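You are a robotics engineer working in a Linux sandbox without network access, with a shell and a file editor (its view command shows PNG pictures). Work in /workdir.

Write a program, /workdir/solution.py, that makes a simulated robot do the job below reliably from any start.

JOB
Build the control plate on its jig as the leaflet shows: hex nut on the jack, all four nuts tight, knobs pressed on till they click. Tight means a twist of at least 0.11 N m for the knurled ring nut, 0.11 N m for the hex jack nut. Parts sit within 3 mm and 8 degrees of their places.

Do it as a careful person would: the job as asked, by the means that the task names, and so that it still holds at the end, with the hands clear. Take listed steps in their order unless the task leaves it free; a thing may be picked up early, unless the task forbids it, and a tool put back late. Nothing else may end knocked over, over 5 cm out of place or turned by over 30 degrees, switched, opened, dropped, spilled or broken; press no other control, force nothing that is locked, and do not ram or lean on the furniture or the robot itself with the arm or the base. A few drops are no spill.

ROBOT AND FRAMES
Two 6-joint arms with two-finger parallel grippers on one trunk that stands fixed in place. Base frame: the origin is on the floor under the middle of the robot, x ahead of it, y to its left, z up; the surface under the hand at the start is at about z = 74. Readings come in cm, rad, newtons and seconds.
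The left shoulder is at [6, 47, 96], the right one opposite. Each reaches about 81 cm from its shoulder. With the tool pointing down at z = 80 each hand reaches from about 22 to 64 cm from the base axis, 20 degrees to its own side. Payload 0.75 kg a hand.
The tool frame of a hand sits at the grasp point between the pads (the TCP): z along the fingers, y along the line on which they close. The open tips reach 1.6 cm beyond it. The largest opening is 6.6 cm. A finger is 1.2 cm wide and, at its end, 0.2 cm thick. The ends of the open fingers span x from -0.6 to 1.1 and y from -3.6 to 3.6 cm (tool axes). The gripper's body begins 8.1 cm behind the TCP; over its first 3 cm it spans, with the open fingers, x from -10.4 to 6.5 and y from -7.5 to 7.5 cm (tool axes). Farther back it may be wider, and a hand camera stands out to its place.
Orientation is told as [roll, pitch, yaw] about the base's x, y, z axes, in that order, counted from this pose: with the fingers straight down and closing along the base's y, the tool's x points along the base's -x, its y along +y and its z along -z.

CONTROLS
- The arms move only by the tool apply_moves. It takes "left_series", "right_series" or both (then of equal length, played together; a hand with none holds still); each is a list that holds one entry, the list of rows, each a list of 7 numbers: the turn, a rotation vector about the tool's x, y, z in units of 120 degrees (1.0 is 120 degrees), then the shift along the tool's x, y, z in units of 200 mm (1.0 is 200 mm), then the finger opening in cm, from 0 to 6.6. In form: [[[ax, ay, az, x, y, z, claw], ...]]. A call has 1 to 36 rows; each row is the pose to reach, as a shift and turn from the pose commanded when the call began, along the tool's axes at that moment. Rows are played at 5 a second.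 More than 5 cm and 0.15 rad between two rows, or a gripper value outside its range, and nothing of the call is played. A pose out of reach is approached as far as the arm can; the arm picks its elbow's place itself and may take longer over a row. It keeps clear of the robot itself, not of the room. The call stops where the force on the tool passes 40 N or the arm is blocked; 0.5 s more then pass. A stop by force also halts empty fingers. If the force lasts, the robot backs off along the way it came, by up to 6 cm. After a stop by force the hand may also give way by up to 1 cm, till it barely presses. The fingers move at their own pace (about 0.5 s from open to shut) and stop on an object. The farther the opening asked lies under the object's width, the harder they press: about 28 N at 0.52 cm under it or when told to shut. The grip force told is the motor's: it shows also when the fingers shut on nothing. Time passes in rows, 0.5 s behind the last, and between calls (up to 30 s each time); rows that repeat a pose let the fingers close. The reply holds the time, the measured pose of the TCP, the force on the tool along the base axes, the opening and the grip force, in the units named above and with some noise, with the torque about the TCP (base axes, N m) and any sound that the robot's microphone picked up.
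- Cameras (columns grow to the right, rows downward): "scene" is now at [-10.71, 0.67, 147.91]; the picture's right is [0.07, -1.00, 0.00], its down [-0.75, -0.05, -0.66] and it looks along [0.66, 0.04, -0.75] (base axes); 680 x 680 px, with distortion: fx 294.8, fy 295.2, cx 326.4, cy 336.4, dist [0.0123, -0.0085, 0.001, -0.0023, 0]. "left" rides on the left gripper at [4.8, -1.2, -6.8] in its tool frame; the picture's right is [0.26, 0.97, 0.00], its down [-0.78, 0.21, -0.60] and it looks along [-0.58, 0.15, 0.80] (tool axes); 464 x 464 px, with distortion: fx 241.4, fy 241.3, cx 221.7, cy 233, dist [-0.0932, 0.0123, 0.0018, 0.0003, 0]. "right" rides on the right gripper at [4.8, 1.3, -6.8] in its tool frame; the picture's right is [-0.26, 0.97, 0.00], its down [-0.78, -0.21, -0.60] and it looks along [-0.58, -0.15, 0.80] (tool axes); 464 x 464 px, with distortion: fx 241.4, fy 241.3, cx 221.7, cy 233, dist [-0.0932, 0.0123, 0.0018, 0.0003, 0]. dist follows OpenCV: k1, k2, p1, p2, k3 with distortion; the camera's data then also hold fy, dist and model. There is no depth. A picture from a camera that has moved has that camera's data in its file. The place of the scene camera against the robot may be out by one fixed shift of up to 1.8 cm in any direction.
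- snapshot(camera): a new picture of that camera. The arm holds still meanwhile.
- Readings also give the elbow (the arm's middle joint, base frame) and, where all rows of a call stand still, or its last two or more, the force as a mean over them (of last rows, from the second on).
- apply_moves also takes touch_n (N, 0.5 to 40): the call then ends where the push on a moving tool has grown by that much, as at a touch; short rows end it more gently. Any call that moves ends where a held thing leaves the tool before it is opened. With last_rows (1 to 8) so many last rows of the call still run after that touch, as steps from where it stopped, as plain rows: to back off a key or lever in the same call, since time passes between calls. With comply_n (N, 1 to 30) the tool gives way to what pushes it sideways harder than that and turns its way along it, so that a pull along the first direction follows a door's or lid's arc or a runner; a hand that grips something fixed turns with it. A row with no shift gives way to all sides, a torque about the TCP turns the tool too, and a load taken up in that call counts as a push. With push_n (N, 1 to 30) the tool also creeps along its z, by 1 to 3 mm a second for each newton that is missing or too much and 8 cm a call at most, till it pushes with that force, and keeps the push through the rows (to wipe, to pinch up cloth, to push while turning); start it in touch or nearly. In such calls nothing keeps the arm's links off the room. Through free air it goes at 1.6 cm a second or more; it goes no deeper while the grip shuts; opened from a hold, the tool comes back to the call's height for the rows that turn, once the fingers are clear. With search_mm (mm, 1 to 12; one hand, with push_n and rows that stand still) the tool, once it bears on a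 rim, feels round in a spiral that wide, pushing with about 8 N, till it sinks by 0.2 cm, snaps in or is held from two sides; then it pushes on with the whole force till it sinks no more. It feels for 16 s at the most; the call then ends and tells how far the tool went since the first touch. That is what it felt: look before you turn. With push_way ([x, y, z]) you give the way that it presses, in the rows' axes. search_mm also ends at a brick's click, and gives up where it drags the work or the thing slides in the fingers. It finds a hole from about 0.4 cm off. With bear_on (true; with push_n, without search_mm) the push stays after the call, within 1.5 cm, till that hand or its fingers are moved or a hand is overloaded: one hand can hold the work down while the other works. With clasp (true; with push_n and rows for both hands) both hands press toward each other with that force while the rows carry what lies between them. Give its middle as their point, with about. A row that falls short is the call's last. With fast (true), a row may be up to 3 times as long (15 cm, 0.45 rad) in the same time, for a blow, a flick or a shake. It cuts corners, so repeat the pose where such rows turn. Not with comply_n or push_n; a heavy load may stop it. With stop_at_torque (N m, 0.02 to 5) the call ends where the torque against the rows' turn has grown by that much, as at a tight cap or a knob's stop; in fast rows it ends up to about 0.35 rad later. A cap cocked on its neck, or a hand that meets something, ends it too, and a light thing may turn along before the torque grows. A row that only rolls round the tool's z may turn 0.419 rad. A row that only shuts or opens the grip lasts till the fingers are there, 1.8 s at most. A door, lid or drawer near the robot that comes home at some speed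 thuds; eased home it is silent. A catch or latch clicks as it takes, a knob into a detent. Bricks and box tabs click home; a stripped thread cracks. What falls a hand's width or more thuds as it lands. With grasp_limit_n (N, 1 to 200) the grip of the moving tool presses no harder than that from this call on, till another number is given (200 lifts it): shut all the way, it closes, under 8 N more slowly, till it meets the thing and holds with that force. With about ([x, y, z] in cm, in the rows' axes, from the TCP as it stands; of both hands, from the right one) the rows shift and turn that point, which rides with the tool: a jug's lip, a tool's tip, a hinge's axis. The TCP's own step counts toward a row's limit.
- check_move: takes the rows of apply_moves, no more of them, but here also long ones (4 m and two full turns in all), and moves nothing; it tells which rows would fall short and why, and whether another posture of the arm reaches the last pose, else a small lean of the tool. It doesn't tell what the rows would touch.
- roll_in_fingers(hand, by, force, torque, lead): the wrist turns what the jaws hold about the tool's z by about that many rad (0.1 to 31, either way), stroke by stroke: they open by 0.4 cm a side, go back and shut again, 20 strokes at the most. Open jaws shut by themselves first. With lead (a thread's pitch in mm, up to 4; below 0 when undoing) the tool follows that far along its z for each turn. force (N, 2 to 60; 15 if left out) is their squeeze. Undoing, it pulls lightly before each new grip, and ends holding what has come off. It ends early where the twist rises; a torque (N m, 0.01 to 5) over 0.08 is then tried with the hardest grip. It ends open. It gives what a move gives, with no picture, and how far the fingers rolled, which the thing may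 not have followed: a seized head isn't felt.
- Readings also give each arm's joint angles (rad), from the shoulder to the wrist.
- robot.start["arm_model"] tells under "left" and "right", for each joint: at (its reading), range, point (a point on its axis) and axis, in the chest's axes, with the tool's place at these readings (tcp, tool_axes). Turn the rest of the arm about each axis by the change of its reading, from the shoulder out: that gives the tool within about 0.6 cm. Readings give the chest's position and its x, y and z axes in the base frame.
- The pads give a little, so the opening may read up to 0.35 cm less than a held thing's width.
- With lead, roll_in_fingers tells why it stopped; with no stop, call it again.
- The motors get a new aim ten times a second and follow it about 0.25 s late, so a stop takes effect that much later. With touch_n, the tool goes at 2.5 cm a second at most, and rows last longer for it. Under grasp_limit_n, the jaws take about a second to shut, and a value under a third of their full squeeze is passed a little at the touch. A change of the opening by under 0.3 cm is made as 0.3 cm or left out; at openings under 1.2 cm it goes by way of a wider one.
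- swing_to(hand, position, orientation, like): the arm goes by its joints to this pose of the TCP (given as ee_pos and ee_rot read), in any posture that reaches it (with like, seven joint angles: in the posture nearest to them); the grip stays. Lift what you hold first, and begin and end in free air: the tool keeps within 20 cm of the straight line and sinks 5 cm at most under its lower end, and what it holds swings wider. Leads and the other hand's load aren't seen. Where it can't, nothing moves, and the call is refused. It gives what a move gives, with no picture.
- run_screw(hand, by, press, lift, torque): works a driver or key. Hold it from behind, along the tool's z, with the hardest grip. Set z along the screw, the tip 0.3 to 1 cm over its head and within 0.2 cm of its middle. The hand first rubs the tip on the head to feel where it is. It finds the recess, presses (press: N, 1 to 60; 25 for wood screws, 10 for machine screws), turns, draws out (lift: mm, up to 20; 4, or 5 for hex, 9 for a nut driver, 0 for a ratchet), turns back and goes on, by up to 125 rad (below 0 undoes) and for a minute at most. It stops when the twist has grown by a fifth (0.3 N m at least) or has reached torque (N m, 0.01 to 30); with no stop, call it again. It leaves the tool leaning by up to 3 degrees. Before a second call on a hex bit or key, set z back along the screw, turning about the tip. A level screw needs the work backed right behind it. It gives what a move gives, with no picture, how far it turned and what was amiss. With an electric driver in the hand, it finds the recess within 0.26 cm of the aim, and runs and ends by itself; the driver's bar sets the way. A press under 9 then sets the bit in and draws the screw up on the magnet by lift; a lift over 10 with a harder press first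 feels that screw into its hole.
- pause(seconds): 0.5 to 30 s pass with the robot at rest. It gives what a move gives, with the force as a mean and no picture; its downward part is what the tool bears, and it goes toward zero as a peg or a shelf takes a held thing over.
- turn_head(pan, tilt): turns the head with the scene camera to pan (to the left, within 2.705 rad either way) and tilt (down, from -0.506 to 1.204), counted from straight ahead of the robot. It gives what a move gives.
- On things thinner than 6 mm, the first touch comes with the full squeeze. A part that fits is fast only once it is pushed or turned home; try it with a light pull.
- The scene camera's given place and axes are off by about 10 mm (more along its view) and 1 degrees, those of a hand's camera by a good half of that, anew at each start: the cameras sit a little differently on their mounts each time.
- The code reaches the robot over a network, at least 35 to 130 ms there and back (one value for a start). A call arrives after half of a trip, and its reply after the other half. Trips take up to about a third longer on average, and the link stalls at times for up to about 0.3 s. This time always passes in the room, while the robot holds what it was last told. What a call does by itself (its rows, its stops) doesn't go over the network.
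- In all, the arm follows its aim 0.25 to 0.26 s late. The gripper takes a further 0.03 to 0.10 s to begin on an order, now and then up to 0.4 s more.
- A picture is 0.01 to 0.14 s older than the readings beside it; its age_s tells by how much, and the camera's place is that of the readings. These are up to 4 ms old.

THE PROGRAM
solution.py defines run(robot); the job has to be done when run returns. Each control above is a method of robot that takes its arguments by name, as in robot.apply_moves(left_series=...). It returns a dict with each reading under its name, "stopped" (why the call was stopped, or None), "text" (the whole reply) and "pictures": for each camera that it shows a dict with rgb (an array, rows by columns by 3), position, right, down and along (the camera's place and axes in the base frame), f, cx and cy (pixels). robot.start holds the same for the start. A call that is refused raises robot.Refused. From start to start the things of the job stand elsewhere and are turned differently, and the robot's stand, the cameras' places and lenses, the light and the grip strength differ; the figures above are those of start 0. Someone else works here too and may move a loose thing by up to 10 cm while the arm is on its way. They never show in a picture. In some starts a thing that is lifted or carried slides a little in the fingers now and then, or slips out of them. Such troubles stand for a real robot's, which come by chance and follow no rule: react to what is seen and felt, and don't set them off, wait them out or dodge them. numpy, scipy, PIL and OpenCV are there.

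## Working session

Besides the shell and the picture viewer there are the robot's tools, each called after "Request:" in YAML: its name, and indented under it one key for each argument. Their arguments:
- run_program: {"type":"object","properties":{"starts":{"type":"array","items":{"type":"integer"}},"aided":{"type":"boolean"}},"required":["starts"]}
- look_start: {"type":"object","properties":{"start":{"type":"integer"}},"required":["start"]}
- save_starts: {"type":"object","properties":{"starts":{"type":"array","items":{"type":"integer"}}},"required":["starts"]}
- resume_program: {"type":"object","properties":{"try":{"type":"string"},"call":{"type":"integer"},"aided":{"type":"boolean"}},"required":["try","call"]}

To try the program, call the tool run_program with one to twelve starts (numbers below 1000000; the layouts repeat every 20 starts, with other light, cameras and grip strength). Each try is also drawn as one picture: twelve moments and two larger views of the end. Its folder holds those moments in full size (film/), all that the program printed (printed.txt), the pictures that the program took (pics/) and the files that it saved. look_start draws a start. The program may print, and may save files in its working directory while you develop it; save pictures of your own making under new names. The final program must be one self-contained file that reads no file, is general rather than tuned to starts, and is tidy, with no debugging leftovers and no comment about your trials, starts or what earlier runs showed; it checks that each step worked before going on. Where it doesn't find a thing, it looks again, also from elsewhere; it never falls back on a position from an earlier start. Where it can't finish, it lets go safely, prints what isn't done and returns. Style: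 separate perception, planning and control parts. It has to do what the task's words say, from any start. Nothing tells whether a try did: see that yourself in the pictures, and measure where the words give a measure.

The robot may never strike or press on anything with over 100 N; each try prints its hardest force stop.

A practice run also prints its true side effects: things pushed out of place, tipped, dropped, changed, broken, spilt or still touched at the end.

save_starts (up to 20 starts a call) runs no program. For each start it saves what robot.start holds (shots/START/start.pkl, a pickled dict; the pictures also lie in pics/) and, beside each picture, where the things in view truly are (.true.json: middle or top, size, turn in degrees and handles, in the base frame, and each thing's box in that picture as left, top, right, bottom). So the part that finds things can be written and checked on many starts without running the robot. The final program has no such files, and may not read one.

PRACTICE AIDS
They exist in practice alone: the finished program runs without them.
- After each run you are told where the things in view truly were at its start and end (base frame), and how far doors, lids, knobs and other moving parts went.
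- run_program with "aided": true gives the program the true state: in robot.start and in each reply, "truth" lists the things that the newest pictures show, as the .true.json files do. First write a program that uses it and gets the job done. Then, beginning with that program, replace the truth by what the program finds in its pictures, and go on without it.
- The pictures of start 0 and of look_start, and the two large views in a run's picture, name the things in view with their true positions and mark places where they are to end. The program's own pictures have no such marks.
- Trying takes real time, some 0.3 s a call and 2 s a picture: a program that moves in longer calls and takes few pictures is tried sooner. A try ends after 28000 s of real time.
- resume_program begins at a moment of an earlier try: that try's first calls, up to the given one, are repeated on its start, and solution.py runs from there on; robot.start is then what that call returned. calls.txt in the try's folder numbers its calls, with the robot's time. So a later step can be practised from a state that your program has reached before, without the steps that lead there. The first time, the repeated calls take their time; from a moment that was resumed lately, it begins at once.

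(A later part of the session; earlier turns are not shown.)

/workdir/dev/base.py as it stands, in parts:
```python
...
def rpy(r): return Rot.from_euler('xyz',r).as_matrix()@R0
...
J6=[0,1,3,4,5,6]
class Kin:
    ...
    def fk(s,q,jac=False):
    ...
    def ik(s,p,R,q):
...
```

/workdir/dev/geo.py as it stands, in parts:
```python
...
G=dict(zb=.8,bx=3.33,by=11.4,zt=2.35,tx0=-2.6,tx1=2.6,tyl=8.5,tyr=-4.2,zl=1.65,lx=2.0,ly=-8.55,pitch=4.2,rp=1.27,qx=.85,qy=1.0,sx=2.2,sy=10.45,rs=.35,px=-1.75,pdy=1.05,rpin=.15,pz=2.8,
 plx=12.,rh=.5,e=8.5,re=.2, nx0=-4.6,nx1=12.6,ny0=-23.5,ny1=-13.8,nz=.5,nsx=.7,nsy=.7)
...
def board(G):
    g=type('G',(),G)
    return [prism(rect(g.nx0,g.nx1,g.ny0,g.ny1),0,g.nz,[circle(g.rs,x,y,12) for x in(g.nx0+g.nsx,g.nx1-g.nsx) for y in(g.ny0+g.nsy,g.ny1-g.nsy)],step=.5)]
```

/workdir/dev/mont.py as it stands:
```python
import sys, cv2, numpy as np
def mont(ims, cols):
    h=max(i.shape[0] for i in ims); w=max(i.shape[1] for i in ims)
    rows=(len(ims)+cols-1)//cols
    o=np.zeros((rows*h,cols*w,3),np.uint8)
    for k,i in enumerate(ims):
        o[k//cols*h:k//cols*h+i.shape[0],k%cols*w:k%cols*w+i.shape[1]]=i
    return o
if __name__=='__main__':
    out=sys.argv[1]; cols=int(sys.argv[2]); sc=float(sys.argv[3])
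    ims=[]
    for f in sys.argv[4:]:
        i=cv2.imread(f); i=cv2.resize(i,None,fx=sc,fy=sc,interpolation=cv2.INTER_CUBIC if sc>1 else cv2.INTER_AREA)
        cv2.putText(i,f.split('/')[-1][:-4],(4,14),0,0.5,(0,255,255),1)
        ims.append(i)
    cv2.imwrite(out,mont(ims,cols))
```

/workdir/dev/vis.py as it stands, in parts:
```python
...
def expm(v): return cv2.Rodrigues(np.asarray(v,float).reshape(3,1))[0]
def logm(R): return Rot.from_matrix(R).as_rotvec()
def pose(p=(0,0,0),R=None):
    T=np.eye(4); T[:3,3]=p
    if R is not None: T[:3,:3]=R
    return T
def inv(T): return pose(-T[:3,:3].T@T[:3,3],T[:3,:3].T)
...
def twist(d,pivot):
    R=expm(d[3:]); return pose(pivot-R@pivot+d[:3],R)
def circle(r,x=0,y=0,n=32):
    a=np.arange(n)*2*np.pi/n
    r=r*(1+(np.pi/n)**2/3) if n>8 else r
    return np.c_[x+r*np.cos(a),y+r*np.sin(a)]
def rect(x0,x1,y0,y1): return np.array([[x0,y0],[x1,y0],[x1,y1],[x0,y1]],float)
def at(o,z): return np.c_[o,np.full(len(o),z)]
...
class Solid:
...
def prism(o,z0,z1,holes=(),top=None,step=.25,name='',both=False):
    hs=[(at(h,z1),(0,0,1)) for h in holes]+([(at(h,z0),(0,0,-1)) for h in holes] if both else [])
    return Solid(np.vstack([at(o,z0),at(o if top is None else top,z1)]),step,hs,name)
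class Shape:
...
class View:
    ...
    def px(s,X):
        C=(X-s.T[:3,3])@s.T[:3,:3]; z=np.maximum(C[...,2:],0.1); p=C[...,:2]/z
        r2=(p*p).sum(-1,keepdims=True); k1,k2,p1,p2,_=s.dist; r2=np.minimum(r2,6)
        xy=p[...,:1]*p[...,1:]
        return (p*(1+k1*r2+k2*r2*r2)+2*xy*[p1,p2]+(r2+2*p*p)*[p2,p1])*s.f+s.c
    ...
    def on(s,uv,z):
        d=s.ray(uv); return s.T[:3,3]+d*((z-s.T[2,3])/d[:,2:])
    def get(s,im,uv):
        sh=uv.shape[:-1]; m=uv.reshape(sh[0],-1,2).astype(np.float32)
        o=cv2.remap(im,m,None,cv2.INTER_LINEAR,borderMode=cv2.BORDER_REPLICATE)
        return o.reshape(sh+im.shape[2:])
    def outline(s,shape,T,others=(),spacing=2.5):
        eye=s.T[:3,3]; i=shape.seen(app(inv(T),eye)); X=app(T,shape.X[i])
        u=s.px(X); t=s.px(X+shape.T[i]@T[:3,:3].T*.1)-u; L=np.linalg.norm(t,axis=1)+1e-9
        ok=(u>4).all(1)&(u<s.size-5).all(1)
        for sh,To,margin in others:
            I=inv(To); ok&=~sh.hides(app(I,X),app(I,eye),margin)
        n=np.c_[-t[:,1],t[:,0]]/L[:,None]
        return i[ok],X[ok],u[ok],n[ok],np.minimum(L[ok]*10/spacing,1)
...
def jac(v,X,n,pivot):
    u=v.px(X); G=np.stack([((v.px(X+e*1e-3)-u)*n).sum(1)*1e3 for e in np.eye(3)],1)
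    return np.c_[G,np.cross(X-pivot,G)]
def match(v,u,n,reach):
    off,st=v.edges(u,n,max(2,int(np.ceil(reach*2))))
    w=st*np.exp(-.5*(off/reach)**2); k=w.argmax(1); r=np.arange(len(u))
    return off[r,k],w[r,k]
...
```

View /workdir/v/m0.png

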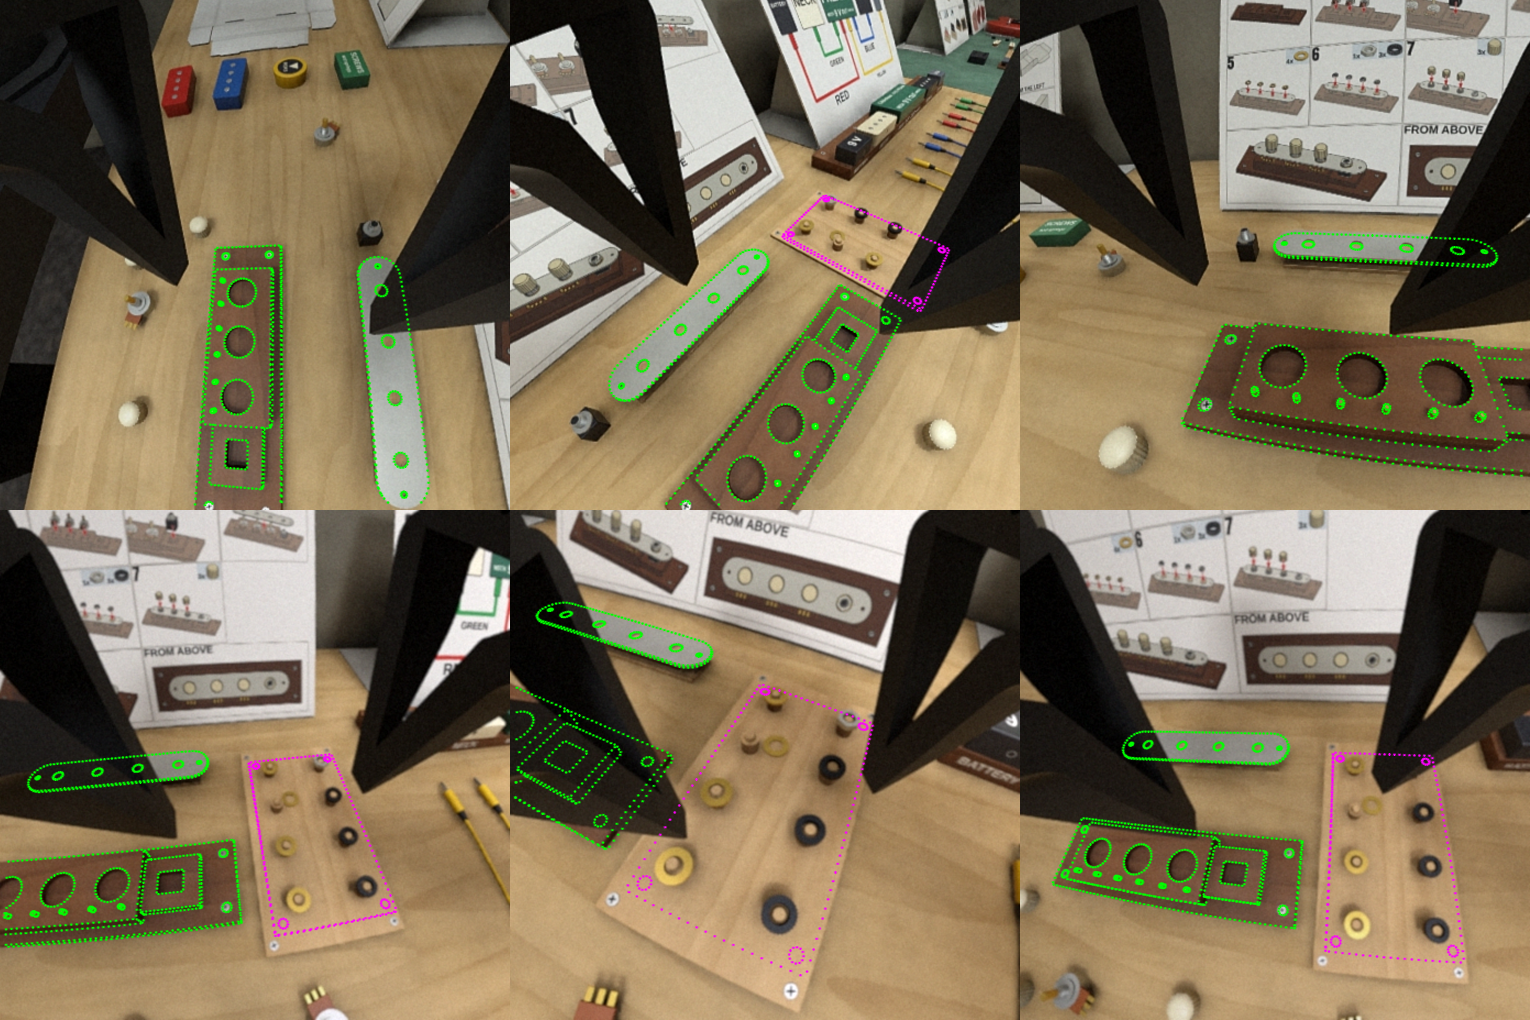

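```bash
cd /workdir; cat > dev/data.py <<'E'
import sys,pickle,time,json; sys.path.insert(0,'/workdir/dev')
from geo import *
from mont import mont
np.set_printoptions(precision=2,suppress=True,linewidth=200)
def load(starts=(0,3,5,12)):
    poses=pickle.load(open('/workdir/dev/poses.pkl','rb')); V=[]
    for s in starts:
        D=pickle.load(open(f'/workdir/runs/006_start{s}/log.pkl','rb')); O=pose(D['P']-[12,0,0])
        th=json.load(open(f'/workdir/shots/{s}/pics/000_scene.true.json'))['things']
        for k,e in enumerate(D['log']):
            v=View(e['pic']); v.T,v.q=poses[s,k]; v.s=s; v.k=k; v.O=O; v.e=e; v.things=th; v.start=D['start']; v.side=e['side']; V.append(v)
    return V
def crop(v,X,half=2.2,size=300):
    # upright virtual view aimed at X
    eye=v.T[:3,3]; d=X-eye; d/=np.linalg.norm(d); r=np.cross(d,[0,0,1]); r/=np.linalg.norm(r); dn=np.cross(d,r)
    g=np.linspace(-half,half,size); P=X+g[None,:,None]*r+g[:,None,None]*dn
    return cv2.remap(v.rgb[...,::-1],v.px(P).astype(np.float32),None,cv2.INTER_CUBIC)
E
cat > dev/t2.py <<'E'
from data import *
V=[v for v in load() if v.q>0.55]; ims=[]
for name in ('control pot','jack socket','cream dome knob','hex jack nut','stand'):
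    c=[]
    for v in V:
        for t in v.things if name!='stand' else [dict(name='stand',centre=v.O[:3,3]+[12,y,1]) for y in (8,-8)]:
            if t['name']!=name: continue
            X=np.array(t['centre']); u=v.px(X); d=X-v.T[:3,3]; L=np.linalg.norm(d); el=np.degrees(np.arcsin(-d[2]/L))
            if (u>30).all() and (u<434).all() and d@v.T[:3,2]>0:
                im=crop(v,X,size=40)
                if (im.max(2)<35).mean()<(.25 if 'jack s' in name else .08): c.append((d@v.T[:3,2]*(1+el/25),el,v,X))
    c.sort(key=lambda a:a[0])
    for _,el,v,X in c[:5]:
        im=crop(v,X,2.2 if name!='stand' else 3.5,size=280); cv2.putText(im,f'{v.s}/{v.k} el {el:.0f}',(3,14),0,.5,(0,255,255)); ims.append(im)
cv2.imwrite('v/m.png',mont(ims,5))
v=[v for v in V if v.s==0 and v.k==51][0]
for uv in [(1020+303,510+450),(1020+444,510+462)]: print(v.on(463-(np.array(uv)-[1020,510])/1.1,74.5)-v.O[:3,3])
for uv in [(1314,968),(1467,983),(1330,743)]: print(v.on(463-(np.array(uv)-[1020,510])/1.1,74.5)-v.O[:3,3])
E
OMP_NUM_THREADS=1 python3 dev/t2.py
```

```text
[[ -5.19 -13.66   0.5 ]]
[[ -5.18 -23.42   0.5 ]]
[[ -5.77 -13.06   0.5 ]]
[[ -5.84 -23.54   0.5 ]]
[[ 13.79 -13.46   0.5 ]]
```

View /workdir/v/m.png

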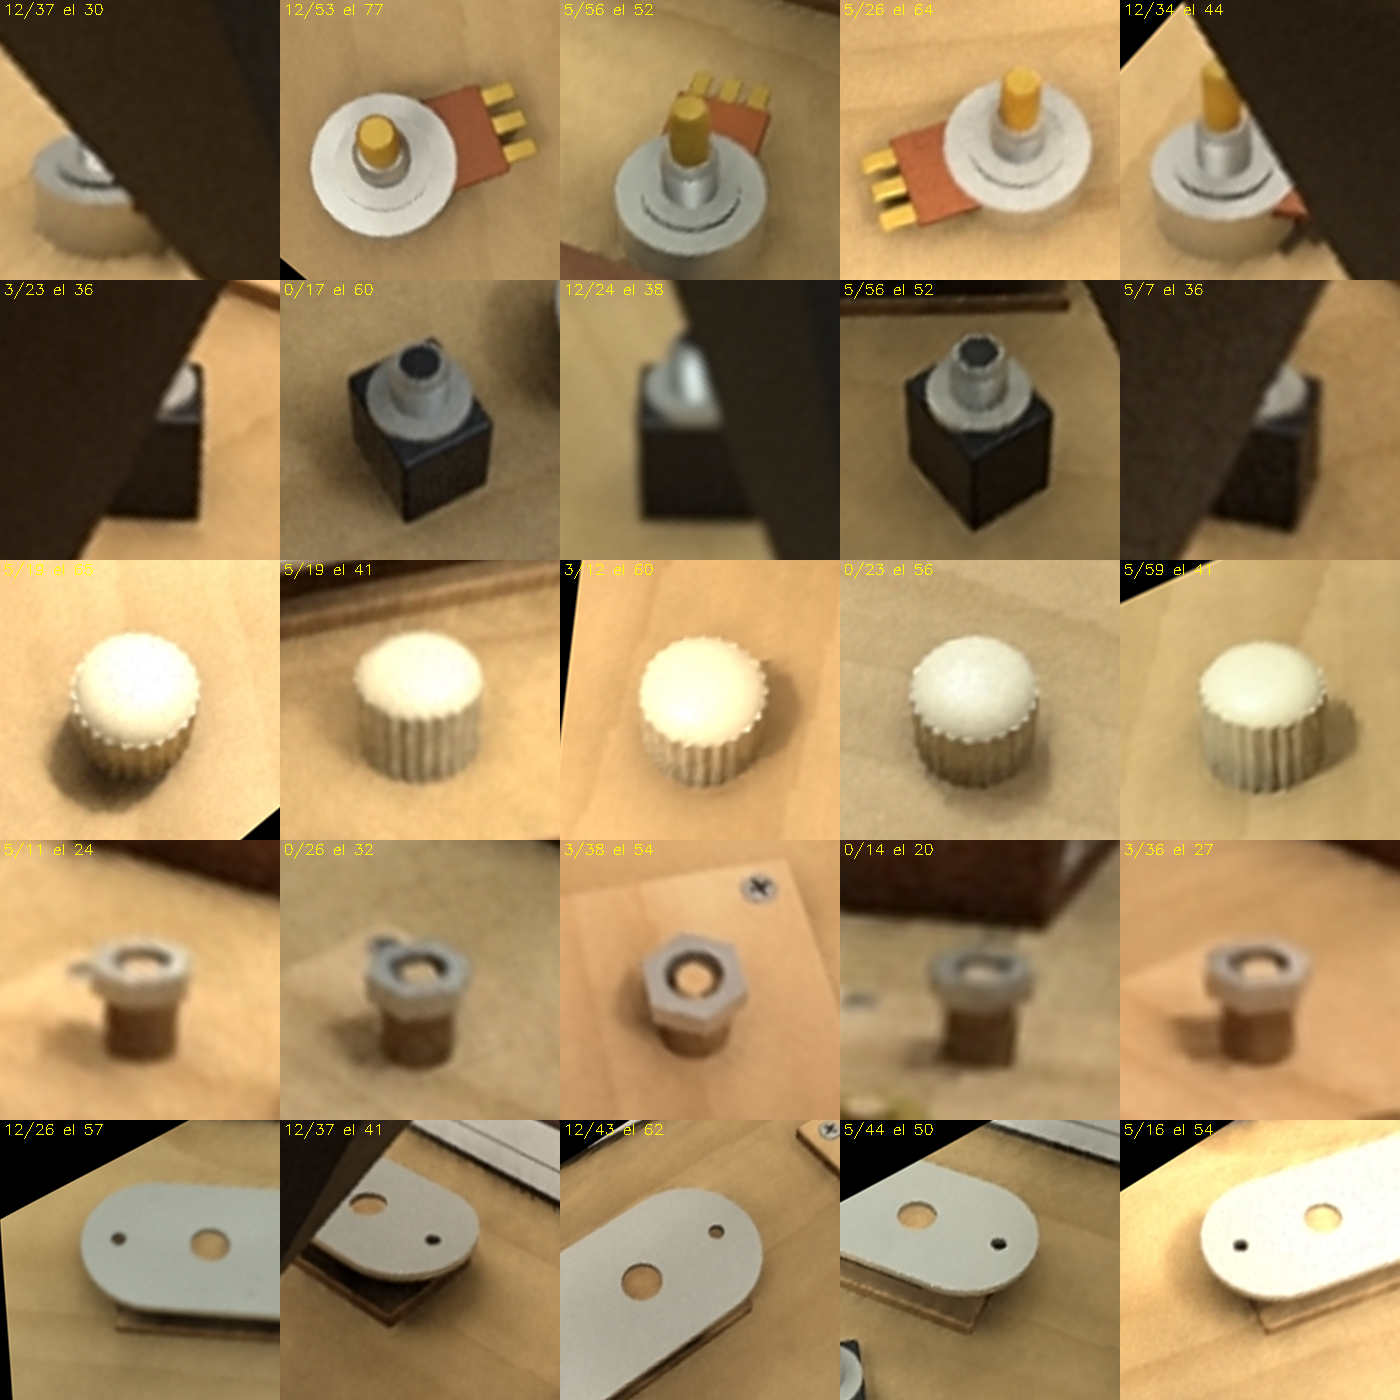

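```bash
cd /workdir; cat >> dev/geo.py <<'E'
G.update(nx0=-5.8,nx1=13.8,ny0=-24.1,ny1=-13.1,nsx=.6,nsy=.6,pgr=.55,pgz=1.6,pnr=.3,pnz=2.0,wy=-15.9,ny=-21.5,gx0=-2.6,gp=4.4,
 wr=.9,wh=.5,wt=.16,nr=.85,nh=.45,nt=.4,hr=.866,hh=.45,
 stx=1.5,sty=8.7,stz=.25,
 b1=1.2,z1=1.05,b2=.8,z2=1.2,b3=.45,z3=1.85,b3t=.38,z3t=2.0,b4=.3,z4=3.2,tw=.75,tl=2.0,tz0=.75,tz1=.9,lw=.15,ll=2.5,lp=.5,lz0=.8,lz1=.9,
 jx=.8,jy=.95,jz=2.1,jf=.75,jfz=2.25,jb=.45,jbz=2.95,jt=.38,jtz=3.1,jh=.3,
 kr=.98,kz=1.5,kr2=.75,kz2=1.7,kr3=.35)
def pegs(G):
    g=type('G',(),G); S=[]
    for i in range(4):
        for y in (g.wy,g.ny):
            x=g.gx0+g.gp*i
            S+=[prism(circle(g.pgr,x,y,16),g.nz,g.pgz),prism(circle(g.pnr,x,y,12),g.pgz,g.pnz)]
    return S
def stand(G):
    g=type('G',(),G); return [prism(rect(12-g.stx,12+g.stx,-g.sty,g.sty),0,g.stz,step=.5)]
def washer(G):
    g=type('G',(),G); return [prism(circle(g.wr),0,g.wt,[circle(g.wh,n=20)],both=True)]
def ring(G):
    g=type('G',(),G); return [prism(circle(g.nr),0,g.nt,[circle(g.nh,n=20)],both=True)]
def hexn(G):
    g=type('G',(),G); return [prism(circle(g.hr,n=6),0,g.nt,[circle(g.hh,n=20)],step=.15,both=True)]
def post(r,z0,z1,r2,z2): return Solid(np.vstack([at(circle(r,n=20),z0),at(circle(r,n=20),z1),at(circle(r2,n=20),z2)]),.15)
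def pot(G):
    g=type('G',(),G)
    return [prism(circle(g.b1),0,g.z1),prism(circle(g.b2,n=24),g.z1,g.z2),post(g.b3,g.z2,g.z3,g.b3t,g.z3t),prism(circle(g.b4,n=16),g.z3t,g.z4,step=.15),
      prism(rect(-g.tl,-.8,-g.tw,g.tw),g.tz0,g.tz1,step=.15)]+[prism(rect(-g.ll,-g.tl,y-g.lw,y+g.lw),g.lz0,g.lz1,step=.15) for y in(-g.lp,0,g.lp)]
def jack(G):
    g=type('G',(),G)
    return [prism(rect(-g.jx,g.jx,-g.jy,g.jy),0,g.jz,step=.15),prism(circle(g.jf,n=24),g.jz,g.jfz),post(g.jb,g.jfz,g.jbz,g.jt,g.jtz),prism(circle(g.jh,n=16),g.jtz-.05,g.jtz+.001)]
def knob(G):
    g=type('G',(),G)
    return [prism(circle(g.kr),0,g.kz,step=.15),Solid(np.vstack([at(circle(g.kr-.05),g.kz),at(circle(g.kr2),g.kz2),at(circle(g.kr3),1.79)]),.15)]
import os,json
if os.path.exists('/workdir/dev/G.json'): G.update(json.load(open('/workdir/dev/G.json')))
E
cat > dev/ba.py <<'E'
from data import *
V=[v for v in load() if v.q>0.5]
for key in {(v.s,v.side) for v in V}:
    W=[v for v in V if (v.s,v.side)==key]
    m=np.percentile([v.im[...,0] for v in W],75,axis=0); m=cv2.dilate((m<0.42*np.median(m)).astype(np.uint8),np.ones((9,9)))
    for v in W: v.mask=m
B=dict(jig=jig,board=lambda G:board(G)+pegs(G)+stand(G),plate=plate,washer=washer,ring=ring,hexn=hexn,pot=pot,jack=jack,knob=knob)
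Rz=lambda a:expm([0,0,np.radians(a)])
items={}
for s in {v.s for v in V}:
    v=[v for v in V if v.s==s][0]; L=[['jig',v.O,0],['board',v.O.copy(),0]]
    for t in v.things:
        k={'control pot':'pot','jack socket':'jack','bare control plate':'plate','brass washer':'washer','knurled ring nut':'ring','hex jack nut':'hexn','cream dome knob':'knob'}.get(t['name'])
        if not k: continue
        T=pose(t['centre'][:2]+[t['foot_top_z'][0]],Rz(t['yaw']+90))
        if k=='pot': T=T@pose([.65,0,0])
        L.append([k,T,k in('pot','jack','knob') or k=='washer' and T[2,3]<75,T.copy()])
    items[s]=L
fixed={'plx','gx0','gp','ny','wy','z4','jtz','nt','kr3'}
names=[n for n in G if n not in fixed]; G0=dict(G)
free=[it for s in items for it in items[s] if it[2]]
for it,reach in enumerate([4,3,2,1.5,1,1,.8,.8] if len(sys.argv)<2 else [1,.8,.8]):
    SH={k:Shape(f(G)) for k,f in B.items()}; DX={}
    for k,f in B.items():
        DX[k]=np.zeros((len(SH[k].X),len(names),3),np.float32)
        for j,n in enumerate(names):
            X=np.vstack([a.X for a in f({**G,n:G[n]+1e-4})])
            if X.shape==SH[k].X.shape: DX[k][:,j]=np.clip((X-SH[k].X)*1e4,-4,4)
            else: print('count',k,n)
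    ng=len(names); N=ng+3*len(free)+6*len(V); H=np.zeros((N,N)); b=np.zeros(N); tot=[]
    for a,v in enumerate(V):
        qs=[]
        for item in items[v.s]:
            k,T=item[:2]
            d=T[:3,3]-v.T[:3,3]
            if k not in('jig','board','plate') and (np.linalg.norm(d)>26 or d@v.T[:3,2]<5): continue
            oth=[(SH[o[0]],o[1],-.004) for o in items[v.s] if o is not item and (o[0] in('board','plate','jig') or k in('board','jig') or np.linalg.norm(o[1][:3,3]-T[:3,3])<6)]
            i,X,u,n,L=v.outline(SH[k],T,oth)
            ok=v.mask[u[:,1].astype(int),u[:,0].astype(int)]==0
            if ok.sum()<5: continue
            i,X,u,n,L=i[ok],X[ok],u[ok],n[ok],L[ok]
            off,w=match(v,u,n,reach); W=w*L
            Jv=jac(v,X,n,v.T[:3,3]); Jg=np.einsum('nk,njk->nj',Jv[:,:3]@T[:3,:3],DX[k][i])
            idx=np.r_[np.arange(ng),ng+3*len(free)+6*a+np.arange(6)]; J=np.c_[Jg,-Jv]
            if item[2]:
                f=[j for j,o in enumerate(free) if o is item][0]; idx=np.r_[idx,ng+3*f+np.arange(3)]; J=np.c_[J,jac(v,X,n,T[:3,3])[:,[0,1,5]]]
            H[np.ix_(idx,idx)]+=J.T@(J*W[:,None]); b[idx]+=J.T@(W*off); tot.append((W.sum(),(W*off**2).sum(),L.sum()))
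            if k in('jig','plate'): qs.append((W.sum(),L.sum()))
    x=np.linalg.solve(H+np.eye(N)*30,b); tot=np.sum(tot,0); print(reach,tot[0]/tot[2],np.sqrt(tot[1]/tot[0]),flush=True)
    for j,n in enumerate(names): G[n]=float(G[n]+np.clip(x[j],-.15,.15)*(0.3 if it<1 else 1))
    for j,o in enumerate(free): d=x[ng+3*j:][:3]; o[1]=twist(np.r_[d[:2],0,0,0,d[2]],o[1][:3,3])@o[1]
    for a,v in enumerate(V): v.T=twist(x[ng+3*len(free)+6*a:][:6],v.T[:3,3])@v.T
print({n:round(G[n],3) for n in names})
for o in free[:12]: print(o[0],(inv(o[3])@o[1])[:3,3],np.degrees(logm((inv(o[3])@o[1])[:3,:3])[2]).round(1))
json.dump(G,open('dev/G.json','w'))
poses=pickle.load(open('dev/poses.pkl','rb'))
for v in V: poses[v.s,v.k]=(v.T,v.q)
pickle.dump(poses,open('dev/poses.pkl','wb')); pickle.dump(items,open('dev/items.pkl','wb'))
E
time OMP_NUM_THREADS=1 python3 dev/ba.py
```

```text
4 0.8394846259594017 1.097791297823717
3 0.8351580331039506 0.8275687219899291
2 0.826926449216828 0.5801945966516158
1.5 0.8130960423771009 0.4831046852846358
1 0.7759602923899133 0.4006222307792101
1 0.7768148918041117 0.3936097100401158
0.8 0.7524688933737264 0.3504879041177751
0.8 0.754040432009004 0.3451875289948931
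{'zb': 0.755, 'bx': 3.386, 'by': 11.48, 'zt': 2.455, 'tx0': -2.591, 'tx1': 2.594, 'tyl': 8.603, 'tyr': -4.195, 'zl': 1.617, 'lx': 1.963, 'ly': -8.572, 'pitch': 4.203, 'rp': 1.237, 'qx': 0.863, 'qy': 1.013, 'sx': 2.204, 'sy': 10.417, 'rs': 0.323, 'px': -1.766, 'pdy': 1.051, 'rpin': 0.12, 'pz': 2.969, 'rh': 0.48, 'e': 8.513, 're': 0.176, 'nx0': -5.959, 'nx1': 13.941, 'ny0': -23.954, 'ny1': -13.032, 'nz': 0.473, 'nsx': 0.649, 'nsy': 0.667, 'pgr': 0.577, 'pgz': 1.527, 'pnr': 0.261, 'pnz': 1.91, 'wr': 0.892, 'wh': 0.475, 'wt': 0.147, 'nr': 0.824, 'nh': 0.292, 'hr': 0.866, 'hh': 0.463, 'stx': 1.581, 'sty': 8.525, 'stz': 0.006, 'b1': 1.203, 'z1': 1.08, 'b2': 0.826, 'z2': 1.275, 'b3': 0.447, 'z3': 1.898, 'b3t': 0.267, 'z3t': 2.104, 'b4': 0.264, 'tw': 0.786, 'tl': 1.962, 'tz0': 1.027, 'tz1': 1.04, 'lw': 0.145, 'll': 2.489, 'lp': 0.523, 'lz0': 0.954, 'lz1': 0.965, 'jx': 0.777, 'jy': 0.922, 'jz': 2.095, 'jf': 0.795, 'jfz': 2.191, 'jb': 0.445, 'jbz': 2.766, 'jt': 0.273, 'jh': 0.275, 'kr': 0.983, 'kz': 1.387, 'kr2': 0.983, 'kz2': 1.395}
pot [0.02 0.04 0.  ] 0.1
pot [ 0.02 -0.01  0.  ] 0.0
pot [0. 0. 0.] 0.0
jack [ 0.04 -0.06  0.  ] -0.0
washer [ 0.01 -0.02  0.  ] -1.1
knob [0.03 0.03 0.  ] 1.1
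knob [ 0.01 -0.01  0.  ] -1.9
knob [-0.05  0.04  0.  ] 0.8
pot [0. 0. 0.] 0.0
pot [0.03 0.06 0.  ] 0.0
pot [0. 0. 0.] 0.0
jack [-0.03  0.04  0.  ] -0.4
real	2m21.719s
user	2m18.292s
sys	0m3.376s
```

```bash
cd /workdir; cat > dev/t3.py <<'E'
from data import *
from base import Kin,J6,rpy
from scipy.optimize import least_squares
V=[v for v in load() if v.q>0.55]
for s in (0,3,5,12):
  for side in('left','right'):
    W=[v for v in V if v.s==s and v.side==side]; st=W[0].start
    K=Kin(st['arm_model'][side]); p=st['pictures'][side]
    C0=inv(pose(st[side+'_ee_pos'],rpy(st[side+'_ee_rot'])))@View(p).read
    for v in W:
        r=v.e['r']; t=v.read@inv(C0); v.qq=K.ik(t[:3,3],t[:3,:3],np.array(r[side+'_joint angles'])[J6]); v.qc=K.ik(v.e['cp'],v.e['cR'],v.qq)
        pp,R,J,A,P=K.fk(v.qq,True)
        com=[(P[1]+P[2])/2,(P[2]+P[4])/2,pp-R[:,2]*12]; ms=[(1,0.8),(2,0.9),(5,0.9)]
        v.tau=np.array([sum(A[j]@np.cross(c-P[j],[0,0,-9.81*m])/100 for c,(k,m) in zip(com,ms) if k>=j) for j in range(6)])
    def res(x,mode):
        o=[]
        for v in W:
            dq=x[:6].copy()
            if mode>=1: dq+=x[12:18]*v.tau*.01
            if mode==2: dq+=x[18:24]*np.tanh(v.tau*5)*.01
            if mode==3: dq+=x[18:24]*np.tanh((v.qc-v.qq)*500)*.01
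            if mode==4: dq+=x[18:24]*(v.qq-K.q0)*.01
            T=pose(*K.fk(v.qq+dq))@C0@pose(x[6:9],expm(x[9:12]))
            mid=v.O[:3,3]+[0,0,2]
            D=T@inv(v.T); o+=[(app(D,mid)-mid)*10,np.degrees(logm(D[:3,:3]))*3]
        return np.r_[np.concatenate(o),x[:12]*[3,3,3,3,3,3,.3,.3,.3,10,10,10],x[12:]*.05]
    for mode in range(5):
        r=least_squares(res,np.zeros(24),args=(mode,),loss='soft_l1'); f=r.fun[:-24].reshape(-1,6)
        print(s,side[0],len(W),mode,'mad',np.median(abs(f),0)*1.48/[1,1,1,3,3,3],'dq',np.degrees(r.x[:6]),'c',r.x[6:9],np.degrees(r.x[9:12]),r.x[12:18] if mode else '',r.x[18:] if mode>1 else '')
E
OMP_NUM_THREADS=1 python3 dev/t3.py
```

```text
0 l 26 0 mad [0.395 0.281 0.276 0.087 0.118 0.077] dq [-1.133 -0.025 -0.287  2.522  1.067  1.85 ] c [0.283 0.079 0.541] [-0.281  0.299 -0.073]  
0 l 26 1 mad [0.362 0.242 0.25  0.072 0.1   0.075] dq [-1.131  0.072 -0.109  2.523  1.046  1.847] c [0.289 0.096 0.516] [-0.285  0.296 -0.076] [ 0.    -0.012 -0.085 -0.403 -0.083  0.038] 
0 l 26 2 mad [0.352 0.259 0.246 0.072 0.102 0.075] dq [-1.131  0.056 -0.068  2.521  1.043  1.848] c [0.289 0.097 0.515] [-0.283  0.295 -0.077] [ 0.    -0.012 -0.095 -1.217 -2.735  0.036] [-0.     0.034 -0.035  0.18   0.63   0.19 ]
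0 l 26 3 mad [0.294 0.272 0.259 0.068 0.11  0.077] dq [-1.134  0.067 -0.196  2.53   1.022  1.84 ] c [0.291 0.103 0.5  ] [-0.287  0.298 -0.075] [ 0.    -0.008 -0.041 -0.458 -0.161  0.03 ] [-0.021 -0.01   0.006  0.019  0.006 -0.008]
0 l 26 4 mad [0.386 0.235 0.319 0.087 0.074 0.068] dq [-1.139 -0.397 -0.21   2.528  1.13   1.845] c [0.288 0.048 0.578] [-0.289  0.297 -0.074] [-0.     0.099 -0.078 -1.459 -0.489  0.028] [ 0.068 -0.501 -0.001 -0.842 -0.344 -0.004]
0 r 20 0 mad [0.218 0.277 0.22  0.07  0.088 0.038] dq [-0.393 -0.003  0.068  1.092  0.053 -3.265] c [0.177 0.052 0.146] [-0.202 -0.099 -0.491]  
0 r 20 1 mad [0.181 0.167 0.227 0.063 0.092 0.049] dq [-0.386  0.073 -0.05   1.074  0.051 -3.263] c [0.176 0.059 0.14 ] [-0.199 -0.089 -0.483] [ 0.    -0.012  0.047 -0.432  0.936 -0.029] 
0 r 20 2 mad [0.195 0.181 0.21  0.044 0.088 0.05 ] dq [-0.387  0.056 -0.031  1.078  0.052 -3.266] c [0.173 0.058 0.145] [-0.202 -0.097 -0.488] [-0.    -0.014  0.041 -2.765  7.367 -0.017] [ 0.     0.042 -0.019  0.561 -1.489 -0.095]
0 r 20 3 mad [0.165 0.12  0.253 0.065 0.107 0.043] dq [-0.387  0.039 -0.058  1.077  0.043 -3.263] c [0.176 0.057 0.137] [-0.198 -0.091 -0.484] [ 0.    -0.005  0.052 -0.585  0.964 -0.016] [-0.002 -0.014 -0.011 -0.037 -0.013  0.01 ]
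0 r 20 4 mad [0.083 0.174 0.211 0.059 0.084 0.035] dq [-0.384 -0.153  0.353  1.073 -0.053 -3.252] c [0.167 0.08  0.093] [-0.193 -0.094 -0.482] [ 0.     0.061 -0.132  0.989  0.372 -0.002] [-0.286 -0.581 -0.295  0.874 -0.332  0.039]
3 l 28 0 mad [0.202 0.372 0.309 0.068 0.094 0.041] dq [-0.01   0.396 -0.628 -0.26   0.752 -3.97 ] c [ 0.156 -0.538 -0.174] [ 0.02  -0.085  0.325]  
3 l 28 1 mad [0.185 0.336 0.192 0.065 0.092 0.04 ] dq [-0.012  0.876 -0.065 -0.252  0.777 -3.974] c [ 0.163 -0.523 -0.211] [ 0.002 -0.09   0.319] [ 0.    -0.071 -0.29  -0.334  0.272  0.009] 
3 l 28 2 mad [0.193 0.327 0.193 0.066 0.092 0.04 ] dq [-0.012  0.646 -0.047 -0.253  0.776 -3.974] c [ 0.163 -0.522 -0.212] [ 0.002 -0.09   0.319] [-0.    -0.071 -0.291 -0.049  0.984  0.013] [-0.     0.405 -0.028 -0.076 -0.154  0.065]
3 l 28 3 mad [0.182 0.305 0.191 0.068 0.094 0.035] dq [-0.011  0.808  0.097 -0.253  0.791 -3.972] c [ 0.166 -0.523 -0.211] [-0.    -0.088  0.32 ] [ 0.    -0.057 -0.37  -0.352  0.429  0.013] [-0.    -0.013 -0.007 -0.005  0.02  -0.021]
3 l 28 4 mad [0.176 0.265 0.189 0.064 0.098 0.037] dq [-0.025  0.91  -0.021 -0.256  0.726 -3.984] c [ 0.162 -0.492 -0.259] [ 0.006 -0.09   0.32 ] [ 0.    -0.074 -0.284  3.012  0.385 -0.002] [-0.2    0.065  0.1    2.144  0.231 -0.045]
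3 r 18 0 mad [0.348 0.221 0.388 0.113 0.141 0.069] dq [ 0.942  0.184 -0.046 -2.629 -0.734  0.1  ] c [-0.078 -0.497  0.318] [-0.379  0.242  0.218]  
3 r 18 1 mad [0.348 0.196 0.323 0.09  0.135 0.075] dq [ 0.944  0.447 -0.245 -2.646 -0.888  0.104] c [-0.086 -0.412  0.194] [-0.391  0.251  0.227] [-0.    -0.026  0.115 -1.156 -0.953  0.04 ] 
3 r 18 2 mad [0.346 0.194 0.335 0.092 0.126 0.074] dq [ 0.942  0.33  -0.188 -2.639 -0.892  0.103] c [-0.086 -0.41   0.193] [-0.396  0.251  0.227] [-0.    -0.027  0.122 -2.039  1.95   0.054] [-0.     0.21  -0.118  0.222 -0.646  0.27 ]
3 r 18 3 mad [0.311 0.253 0.29  0.086 0.132 0.069] dq [ 0.947  0.429 -0.188 -2.642 -0.899  0.107] c [-0.084 -0.414  0.205] [-0.377  0.242  0.22 ] [-0.    -0.027  0.1   -1.078 -1.102  0.041] [ 0.019  0.006 -0.011 -0.045 -0.046 -0.031]
3 r 18 4 mad [0.314 0.196 0.322 0.062 0.139 0.091] dq [ 0.965  0.931 -0.854 -2.647 -0.951  0.102] c [-0.085 -0.412  0.182] [-0.391  0.246  0.223] [ 0.    -0.142  0.37  -5.617 -1.914  0.068] [-0.266  0.347 -0.146 -3.063 -0.479 -0.026]
5 l 26 0 mad [0.798 0.967 0.88  0.126 0.167 0.077] dq [-0.177 -1.699  2.196  1.947 -2.234 -3.374] c [ 0.044 -0.66   0.23 ] [ 0.126 -0.634 -0.112]  
5 l 26 1 mad [0.847 1.366 0.863 0.156 0.119 0.082] dq [-0.185 -2.075 -0.047  1.94  -2.287 -3.386] c [ 0.027 -0.706  0.311] [ 0.155 -0.621 -0.095] [-0.     0.032  1.073  2.094 -0.192 -0.154] 
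5 l 26 2 mad [0.743 1.125 0.869 0.126 0.118 0.076] dq [-0.186 -1.47  -0.275  1.943 -2.288 -3.382] c [ 0.024 -0.713  0.32 ] [ 0.158 -0.615 -0.09 ] [ 0.     0.014  1.23  -0.82   4.372 -0.142] [ 0.    -0.93  -0.156  0.64  -1.368 -0.714]
5 l 26 3 mad [0.768 1.199 0.907 0.169 0.129 0.066] dq [-0.188 -1.89  -0.562  1.918 -2.305 -3.407] c [ 0.026 -0.722  0.33 ] [ 0.183 -0.641 -0.107] [-0.    -0.01   1.32   2.543 -0.333 -0.095] [-0.019  0.043  0.004  0.022 -0.091 -0.1  ]
5 l 26 4 mad [0.718 1.085 0.988 0.136 0.134 0.076] dq [-0.2   -5.308  2.505  1.953 -2.249 -3.403] c [ 0.018 -0.733  0.373] [ 0.138 -0.634 -0.1  ] [ 0.     0.651 -0.046  2.635 -0.601 -0.069] [ 0.742 -2.298 -0.339  0.213 -0.555 -0.052]
5 r 25 0 mad [0.349 0.526 0.419 0.142 0.091 0.107] dq [ 1.156 -0.717  1.429 -1.818 -2.854  0.623] c [ 0.173 -0.522 -0.711] [-0.509 -0.258 -0.183]  
5 r 25 1 mad [0.444 0.503 0.234 0.134 0.083 0.066] dq [ 1.189 -1.375  1.961 -1.869 -2.804  0.687] c [ 0.192 -0.555 -0.625] [-0.437 -0.278 -0.196] [-0.     0.117 -0.229  0.468 -0.923 -0.047] 
5 r 25 2 mad [0.385 0.487 0.254 0.138 0.093 0.07 ] dq [ 1.191 -1.022  1.426 -1.873 -2.805  0.692] c [ 0.193 -0.556 -0.622] [-0.436 -0.279 -0.197] [ 0.     0.12  -0.217 -5.887 -2.449 -0.037] [-0.    -0.642  0.897  1.445  0.418 -0.211]
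5 r 25 3 mad [0.416 0.577 0.207 0.136 0.086 0.08 ] dq [ 1.193 -1.4    2.003 -1.891 -2.794  0.692] c [ 0.205 -0.559 -0.614] [-0.434 -0.276 -0.198] [-0.     0.117 -0.24   0.517 -0.872 -0.049] [ 0.051  0.009  0.001  0.045  0.012 -0.025]
5 r 25 4 mad [0.581 0.313 0.257 0.114 0.106 0.102] dq [ 1.158 -1.414  1.748 -1.88  -2.786  0.712] c [ 0.199 -0.62  -0.524] [-0.444 -0.281 -0.198] [ 0.     0.109 -0.163 -1.751 -1.839 -0.048] [ 0.414 -0.233 -0.456 -1.526 -1.037 -0.018]
12 l 26 0 mad [0.423 0.662 0.557 0.147 0.172 0.05 ] dq [-0.466 -0.588  1.014  2.332 -1.613  2.536] c [ 0.361 -0.214 -0.571] [ 0.167 -0.179 -0.531]  
12 l 26 1 mad [0.426 0.623 0.366 0.173 0.179 0.047] dq [-0.444 -1.862  0.336  2.268 -1.502  2.581] c [ 0.338 -0.333 -0.331] [ 0.265 -0.164 -0.518] [-0.     0.169  0.372  1.702  0.501  0.062] 
12 l 26 2 mad [0.428 0.626 0.367 0.173 0.178 0.047] dq [-0.444 -1.368  0.246  2.267 -1.502  2.581] c [ 0.338 -0.333 -0.331] [ 0.265 -0.164 -0.518] [0.    0.169 0.373 1.861 0.435 0.064] [ 0.    -0.861  0.157 -0.04   0.015  0.311]
12 l 26 3 mad [0.455 0.493 0.355 0.181 0.15  0.05 ] dq [-0.453 -1.839  0.027  2.304 -1.452  2.577] c [ 0.333 -0.359 -0.293] [ 0.253 -0.155 -0.509] [ 0.     0.157  0.502  1.986 -0.028  0.069] [ 0.033  0.021  0.055  0.066 -0.027  0.01 ]
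12 l 26 4 mad [0.227 0.305 0.413 0.145 0.145 0.059] dq [-0.409 -0.642  2.34   2.277 -1.607  2.572] c [ 0.32  -0.329 -0.306] [ 0.271 -0.159 -0.507] [ 0.    -0.123 -0.439 -1.035  1.955  0.066] [ 0.582  0.71  -0.734 -1.43   0.187  0.005]
12 r 28 0 mad [0.221 0.272 0.163 0.088 0.067 0.075] dq [ 1.243  0.022  0.075 -2.605 -0.966  1.235] c [ 0.075 -0.295 -0.25 ] [-0.244  0.19   0.254]  
12 r 28 1 mad [0.202 0.297 0.172 0.101 0.077 0.078] dq [ 1.237  0.188  0.129 -2.598 -0.997  1.232] c [ 0.07  -0.269 -0.292] [-0.259  0.197  0.26 ] [-0.    -0.021 -0.03  -0.231 -0.569  0.064] 
12 r 28 2 mad [0.215 0.279 0.162 0.095 0.072 0.074] dq [ 1.236  0.151  0.075 -2.594 -0.992  1.231] c [ 0.07 -0.27 -0.29] [-0.26   0.197  0.26 ] [ 0.    -0.025 -0.018  2.624 -2.343  0.063] [-0.     0.094  0.051 -0.676  0.463  0.311]
12 r 28 3 mad [0.233 0.259 0.177 0.107 0.073 0.072] dq [ 1.237  0.178  0.143 -2.575 -0.99   1.232] c [ 0.071 -0.276 -0.284] [-0.254  0.196  0.259] [ 0.    -0.021 -0.039 -0.178 -0.474  0.057] [-0.001 -0.    -0.013 -0.048 -0.032  0.003]
12 r 28 4 mad [0.189 0.278 0.183 0.094 0.082 0.06 ] dq [ 1.251  0.203 -0.139 -2.598 -0.973  1.235] c [ 0.069 -0.271 -0.296] [-0.267  0.199  0.262] [-0.    -0.025  0.084 -0.738 -0.846  0.038] [-0.097  0.099  0.093 -0.426 -0.042 -0.008]
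```

```bash
cd /workdir; cat > dev/t4.py <<'E'
from data import *
from base import Kin,J6,rpy
from scipy.optimize import least_squares
import copy
V=[v for v in load() if v.q>0.55]
for s in (0,3,5,12):
  for side in('left','right'):
    W=[v for v in V if v.s==s and v.side==side]; st=W[0].start
    K=Kin(st['arm_model'][side]); p=st['pictures'][side]
    C0=inv(pose(st[side+'_ee_pos'],rpy(st[side+'_ee_rot'])))@View(p).read
    for v in W:
        r=v.e['r']; t=v.read@inv(C0); v.qq=K.ik(t[:3,3],t[:3,:3],np.array(r[side+'_joint angles'])[J6])
        pp,R,J,A,P=K.fk(v.qq,True)
        com=[(P[1]+P[2])/2,(P[2]+P[4])/2,pp-R[:,2]*12]; ms=[(1,0.8),(2,0.9),(5,0.9)]
        v.tau=np.array([sum(A[j]@np.cross(c-P[j],[0,0,-9.81*m])/100 for c,(k,m) in zip(com,ms) if k>=j) for j in range(6)])
    def res(x,mode):
        o=[]; K2=copy.deepcopy(K); B=np.eye(4)
        if mode==1:
            u=(K.P[2]-K.P[1])/30*x[12]; w=(K.P[4]-K.P[2])/30*x[13]; K2.P[2:]+=u; K2.P[3:]+=w; K2.p0=K.p0+u+w
        if mode==2: B=pose(x[12:15])
        if mode==3: B=twist(np.r_[0,0,0,x[12:14]*.01,0],K.P[0])
        for v in W:
            dq=x[:6].copy()
            if mode==4: dq+=x[12:18]*.01*(v.qq-K.q0)
            if mode==5: dq+=x[12:18]*.01*(np.sin(v.qq)-np.sin(K.q0))+x[18:24]*.01*(np.cos(v.qq)-np.cos(K.q0))
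            T=B@pose(*K2.fk(v.qq+dq))@C0@pose(x[6:9],expm(x[9:12]))
            mid=v.O[:3,3]+[0,0,2]
            D=T@inv(v.T); o+=[(app(D,mid)-mid)*10,np.degrees(logm(D[:3,:3]))*3]
        return np.r_[np.concatenate(o),x[:12]*[3,3,3,3,3,3,.3,.3,.3,10,10,10],x[12:]*.3]
    for mode in range(6):
        r=least_squares(res,np.zeros(24),args=(mode,),loss='soft_l1'); f=r.fun[:-24].reshape(-1,6)
        print(s,side[0],mode,round(r.cost,1),'mad',np.median(abs(f),0)*1.48/[1,1,1,3,3,3],r.x[12:][r.x[12:]!=0])
E
OMP_NUM_THREADS=1 python3 dev/t4.py | cut -c1-170
```

```text
0 l 0 6.7 mad [0.395 0.281 0.276 0.087 0.118 0.077] []
0 l 1 6.6 mad [0.412 0.248 0.265 0.087 0.118 0.077] [0.004 0.023]
0 l 2 4.2 mad [0.244 0.213 0.281 0.048 0.071 0.047] [ 0.341  0.265 -0.049]
0 l 3 5.0 mad [0.342 0.322 0.213 0.072 0.064 0.06 ] [-0.308  0.341]
0 l 4 6.5 mad [0.384 0.269 0.293 0.083 0.087 0.073] [ 0.055 -0.019 -0.004  0.126 -0.187 -0.003]
0 l 5 6.2 mad [0.388 0.235 0.299 0.087 0.077 0.071] [ 0.357  0.5   -0.09   0.057 -0.605 -0.013  0.249  0.839  0.004  0.345  0.129 -0.012]
0 r 0 2.9 mad [0.218 0.277 0.22  0.07  0.088 0.038] []
0 r 1 2.8 mad [0.218 0.249 0.184 0.071 0.083 0.037] [-0.04   0.041]
0 r 2 2.8 mad [0.246 0.231 0.205 0.068 0.115 0.037] [ 0.024  0.03  -0.014]
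0 r 3 2.7 mad [0.267 0.187 0.254 0.067 0.091 0.041] [ 0.062 -0.236]
0 r 4 1.9 mad [0.092 0.106 0.264 0.066 0.089 0.036] [-0.282 -0.326 -0.281  0.271 -0.414  0.034]
0 r 5 1.8 mad [0.11  0.122 0.216 0.068 0.085 0.03 ] [-0.195 -0.32   0.154  0.269 -0.688  0.069  0.16   0.106  0.445  0.016  0.3    0.057]
3 l 0 4.6 mad [0.202 0.372 0.309 0.068 0.094 0.041] []
3 l 1 3.4 mad [0.147 0.204 0.184 0.065 0.075 0.041] [0.05  0.068]
3 l 2 3.0 mad [0.185 0.117 0.247 0.059 0.083 0.042] [ 0.193 -0.02  -0.139]
3 l 3 4.3 mad [0.205 0.344 0.263 0.076 0.068 0.034] [0.229 0.393]
3 l 4 3.7 mad [0.184 0.271 0.201 0.054 0.097 0.037] [-0.157 -0.177  0.135  0.131  0.167 -0.042]
3 l 5 3.6 mad [0.188 0.246 0.213 0.057 0.096 0.034] [-0.037 -0.071 -0.12   0.133 -0.374 -0.068  0.169  0.168 -0.287  0.012 -0.186  0.034]
3 r 0 5.1 mad [0.348 0.221 0.388 0.113 0.141 0.069] []
3 r 1 5.0 mad [0.299 0.225 0.356 0.107 0.134 0.069] [ 0.022 -0.003]
3 r 2 4.5 mad [0.29  0.265 0.428 0.075 0.125 0.047] [-0.174  0.205  0.049]
3 r 3 2.2 mad [0.211 0.182 0.173 0.063 0.058 0.036] [-0.332 -0.692]
3 r 4 4.7 mad [0.357 0.148 0.379 0.087 0.134 0.088] [-0.225 -0.07  -0.007  0.602  0.064 -0.029]
3 r 5 4.6 mad [0.368 0.171 0.306 0.081 0.134 0.076] [-0.119 -0.373  0.061  0.614  0.448 -0.038  0.211 -0.333  0.019  0.031 -0.004  0.058]
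5 l 0 84.3 mad [0.798 0.967 0.88  0.126 0.167 0.077] []
5 l 1 76.2 mad [0.678 0.582 0.845 0.113 0.123 0.063] [-0.306 -0.101]
5 l 2 73.8 mad [0.337 0.416 0.596 0.108 0.135 0.088] [-0.592  0.154 -0.094]
5 l 3 82.2 mad [0.967 1.064 0.795 0.1   0.134 0.085] [-2.275 -1.081]
5 l 4 81.8 mad [0.536 1.058 0.925 0.127 0.166 0.076] [ 0.828 -0.312 -0.694 -0.732 -0.525 -0.044]
5 l 5 77.6 mad [0.741 1.021 0.991 0.128 0.148 0.086] [-0.318  1.534  1.001 -1.256 -0.271 -0.05  -1.03   1.412  1.281  0.596  0.37   0.144]
5 r 0 15.0 mad [0.349 0.526 0.419 0.142 0.091 0.107] []
5 r 1 11.8 mad [0.447 0.56  0.429 0.13  0.093 0.114] [-0.072 -0.185]
5 r 2 5.4 mad [0.196 0.19  0.226 0.076 0.082 0.056] [-0.594  0.163  0.205]
5 r 3 13.0 mad [0.328 0.483 0.416 0.075 0.098 0.092] [-0.16  -0.568]
5 r 4 10.5 mad [0.434 0.508 0.201 0.133 0.097 0.126] [ 0.423  0.533 -0.264 -0.484 -0.567 -0.021]
5 r 5 9.7 mad [0.411 0.578 0.267 0.13  0.095 0.095] [ 0.189  1.18  -1.004 -0.513  0.691  0.045 -0.5    1.22   0.219 -0.466  0.87   0.166]
12 l 0 19.9 mad [0.423 0.662 0.557 0.147 0.172 0.05 ] []
12 l 1 6.9 mad [0.233 0.338 0.436 0.072 0.091 0.049] [-0.164 -0.249]
12 l 2 3.6 mad [0.118 0.133 0.185 0.076 0.068 0.042] [-0.452  0.242 -0.05 ]
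12 l 3 18.2 mad [0.46  0.729 0.465 0.137 0.194 0.052] [-1.578 -1.159]
12 l 4 11.2 mad [0.299 0.401 0.394 0.167 0.134 0.061] [ 0.591  0.139 -0.705 -0.646 -0.341  0.015]
12 l 5 10.8 mad [0.251 0.292 0.415 0.157 0.125 0.057] [ 0.568  0.467 -0.918 -0.689 -0.811  0.023 -0.359  0.291  0.332  0.04   0.128  0.021]
12 r 0 5.3 mad [0.221 0.272 0.163 0.088 0.067 0.075] []
12 r 1 5.1 mad [0.198 0.255 0.193 0.091 0.078 0.074] [0.015 0.028]
12 r 2 2.7 mad [0.173 0.099 0.151 0.057 0.066 0.03 ] [-0.26   0.226  0.006]
12 r 3 5.2 mad [0.247 0.29  0.194 0.094 0.06  0.077] [-0.232  0.146]
12 r 4 5.1 mad [0.221 0.312 0.184 0.097 0.069 0.065] [-0.101  0.033  0.106 -0.003  0.142 -0.014]
12 r 5 4.7 mad [0.15  0.211 0.168 0.089 0.075 0.065] [-0.437 -0.15   0.106  0.062  0.806  0.01  -0.228 -0.273 -0.121  0.014  0.01   0.08 ]
```

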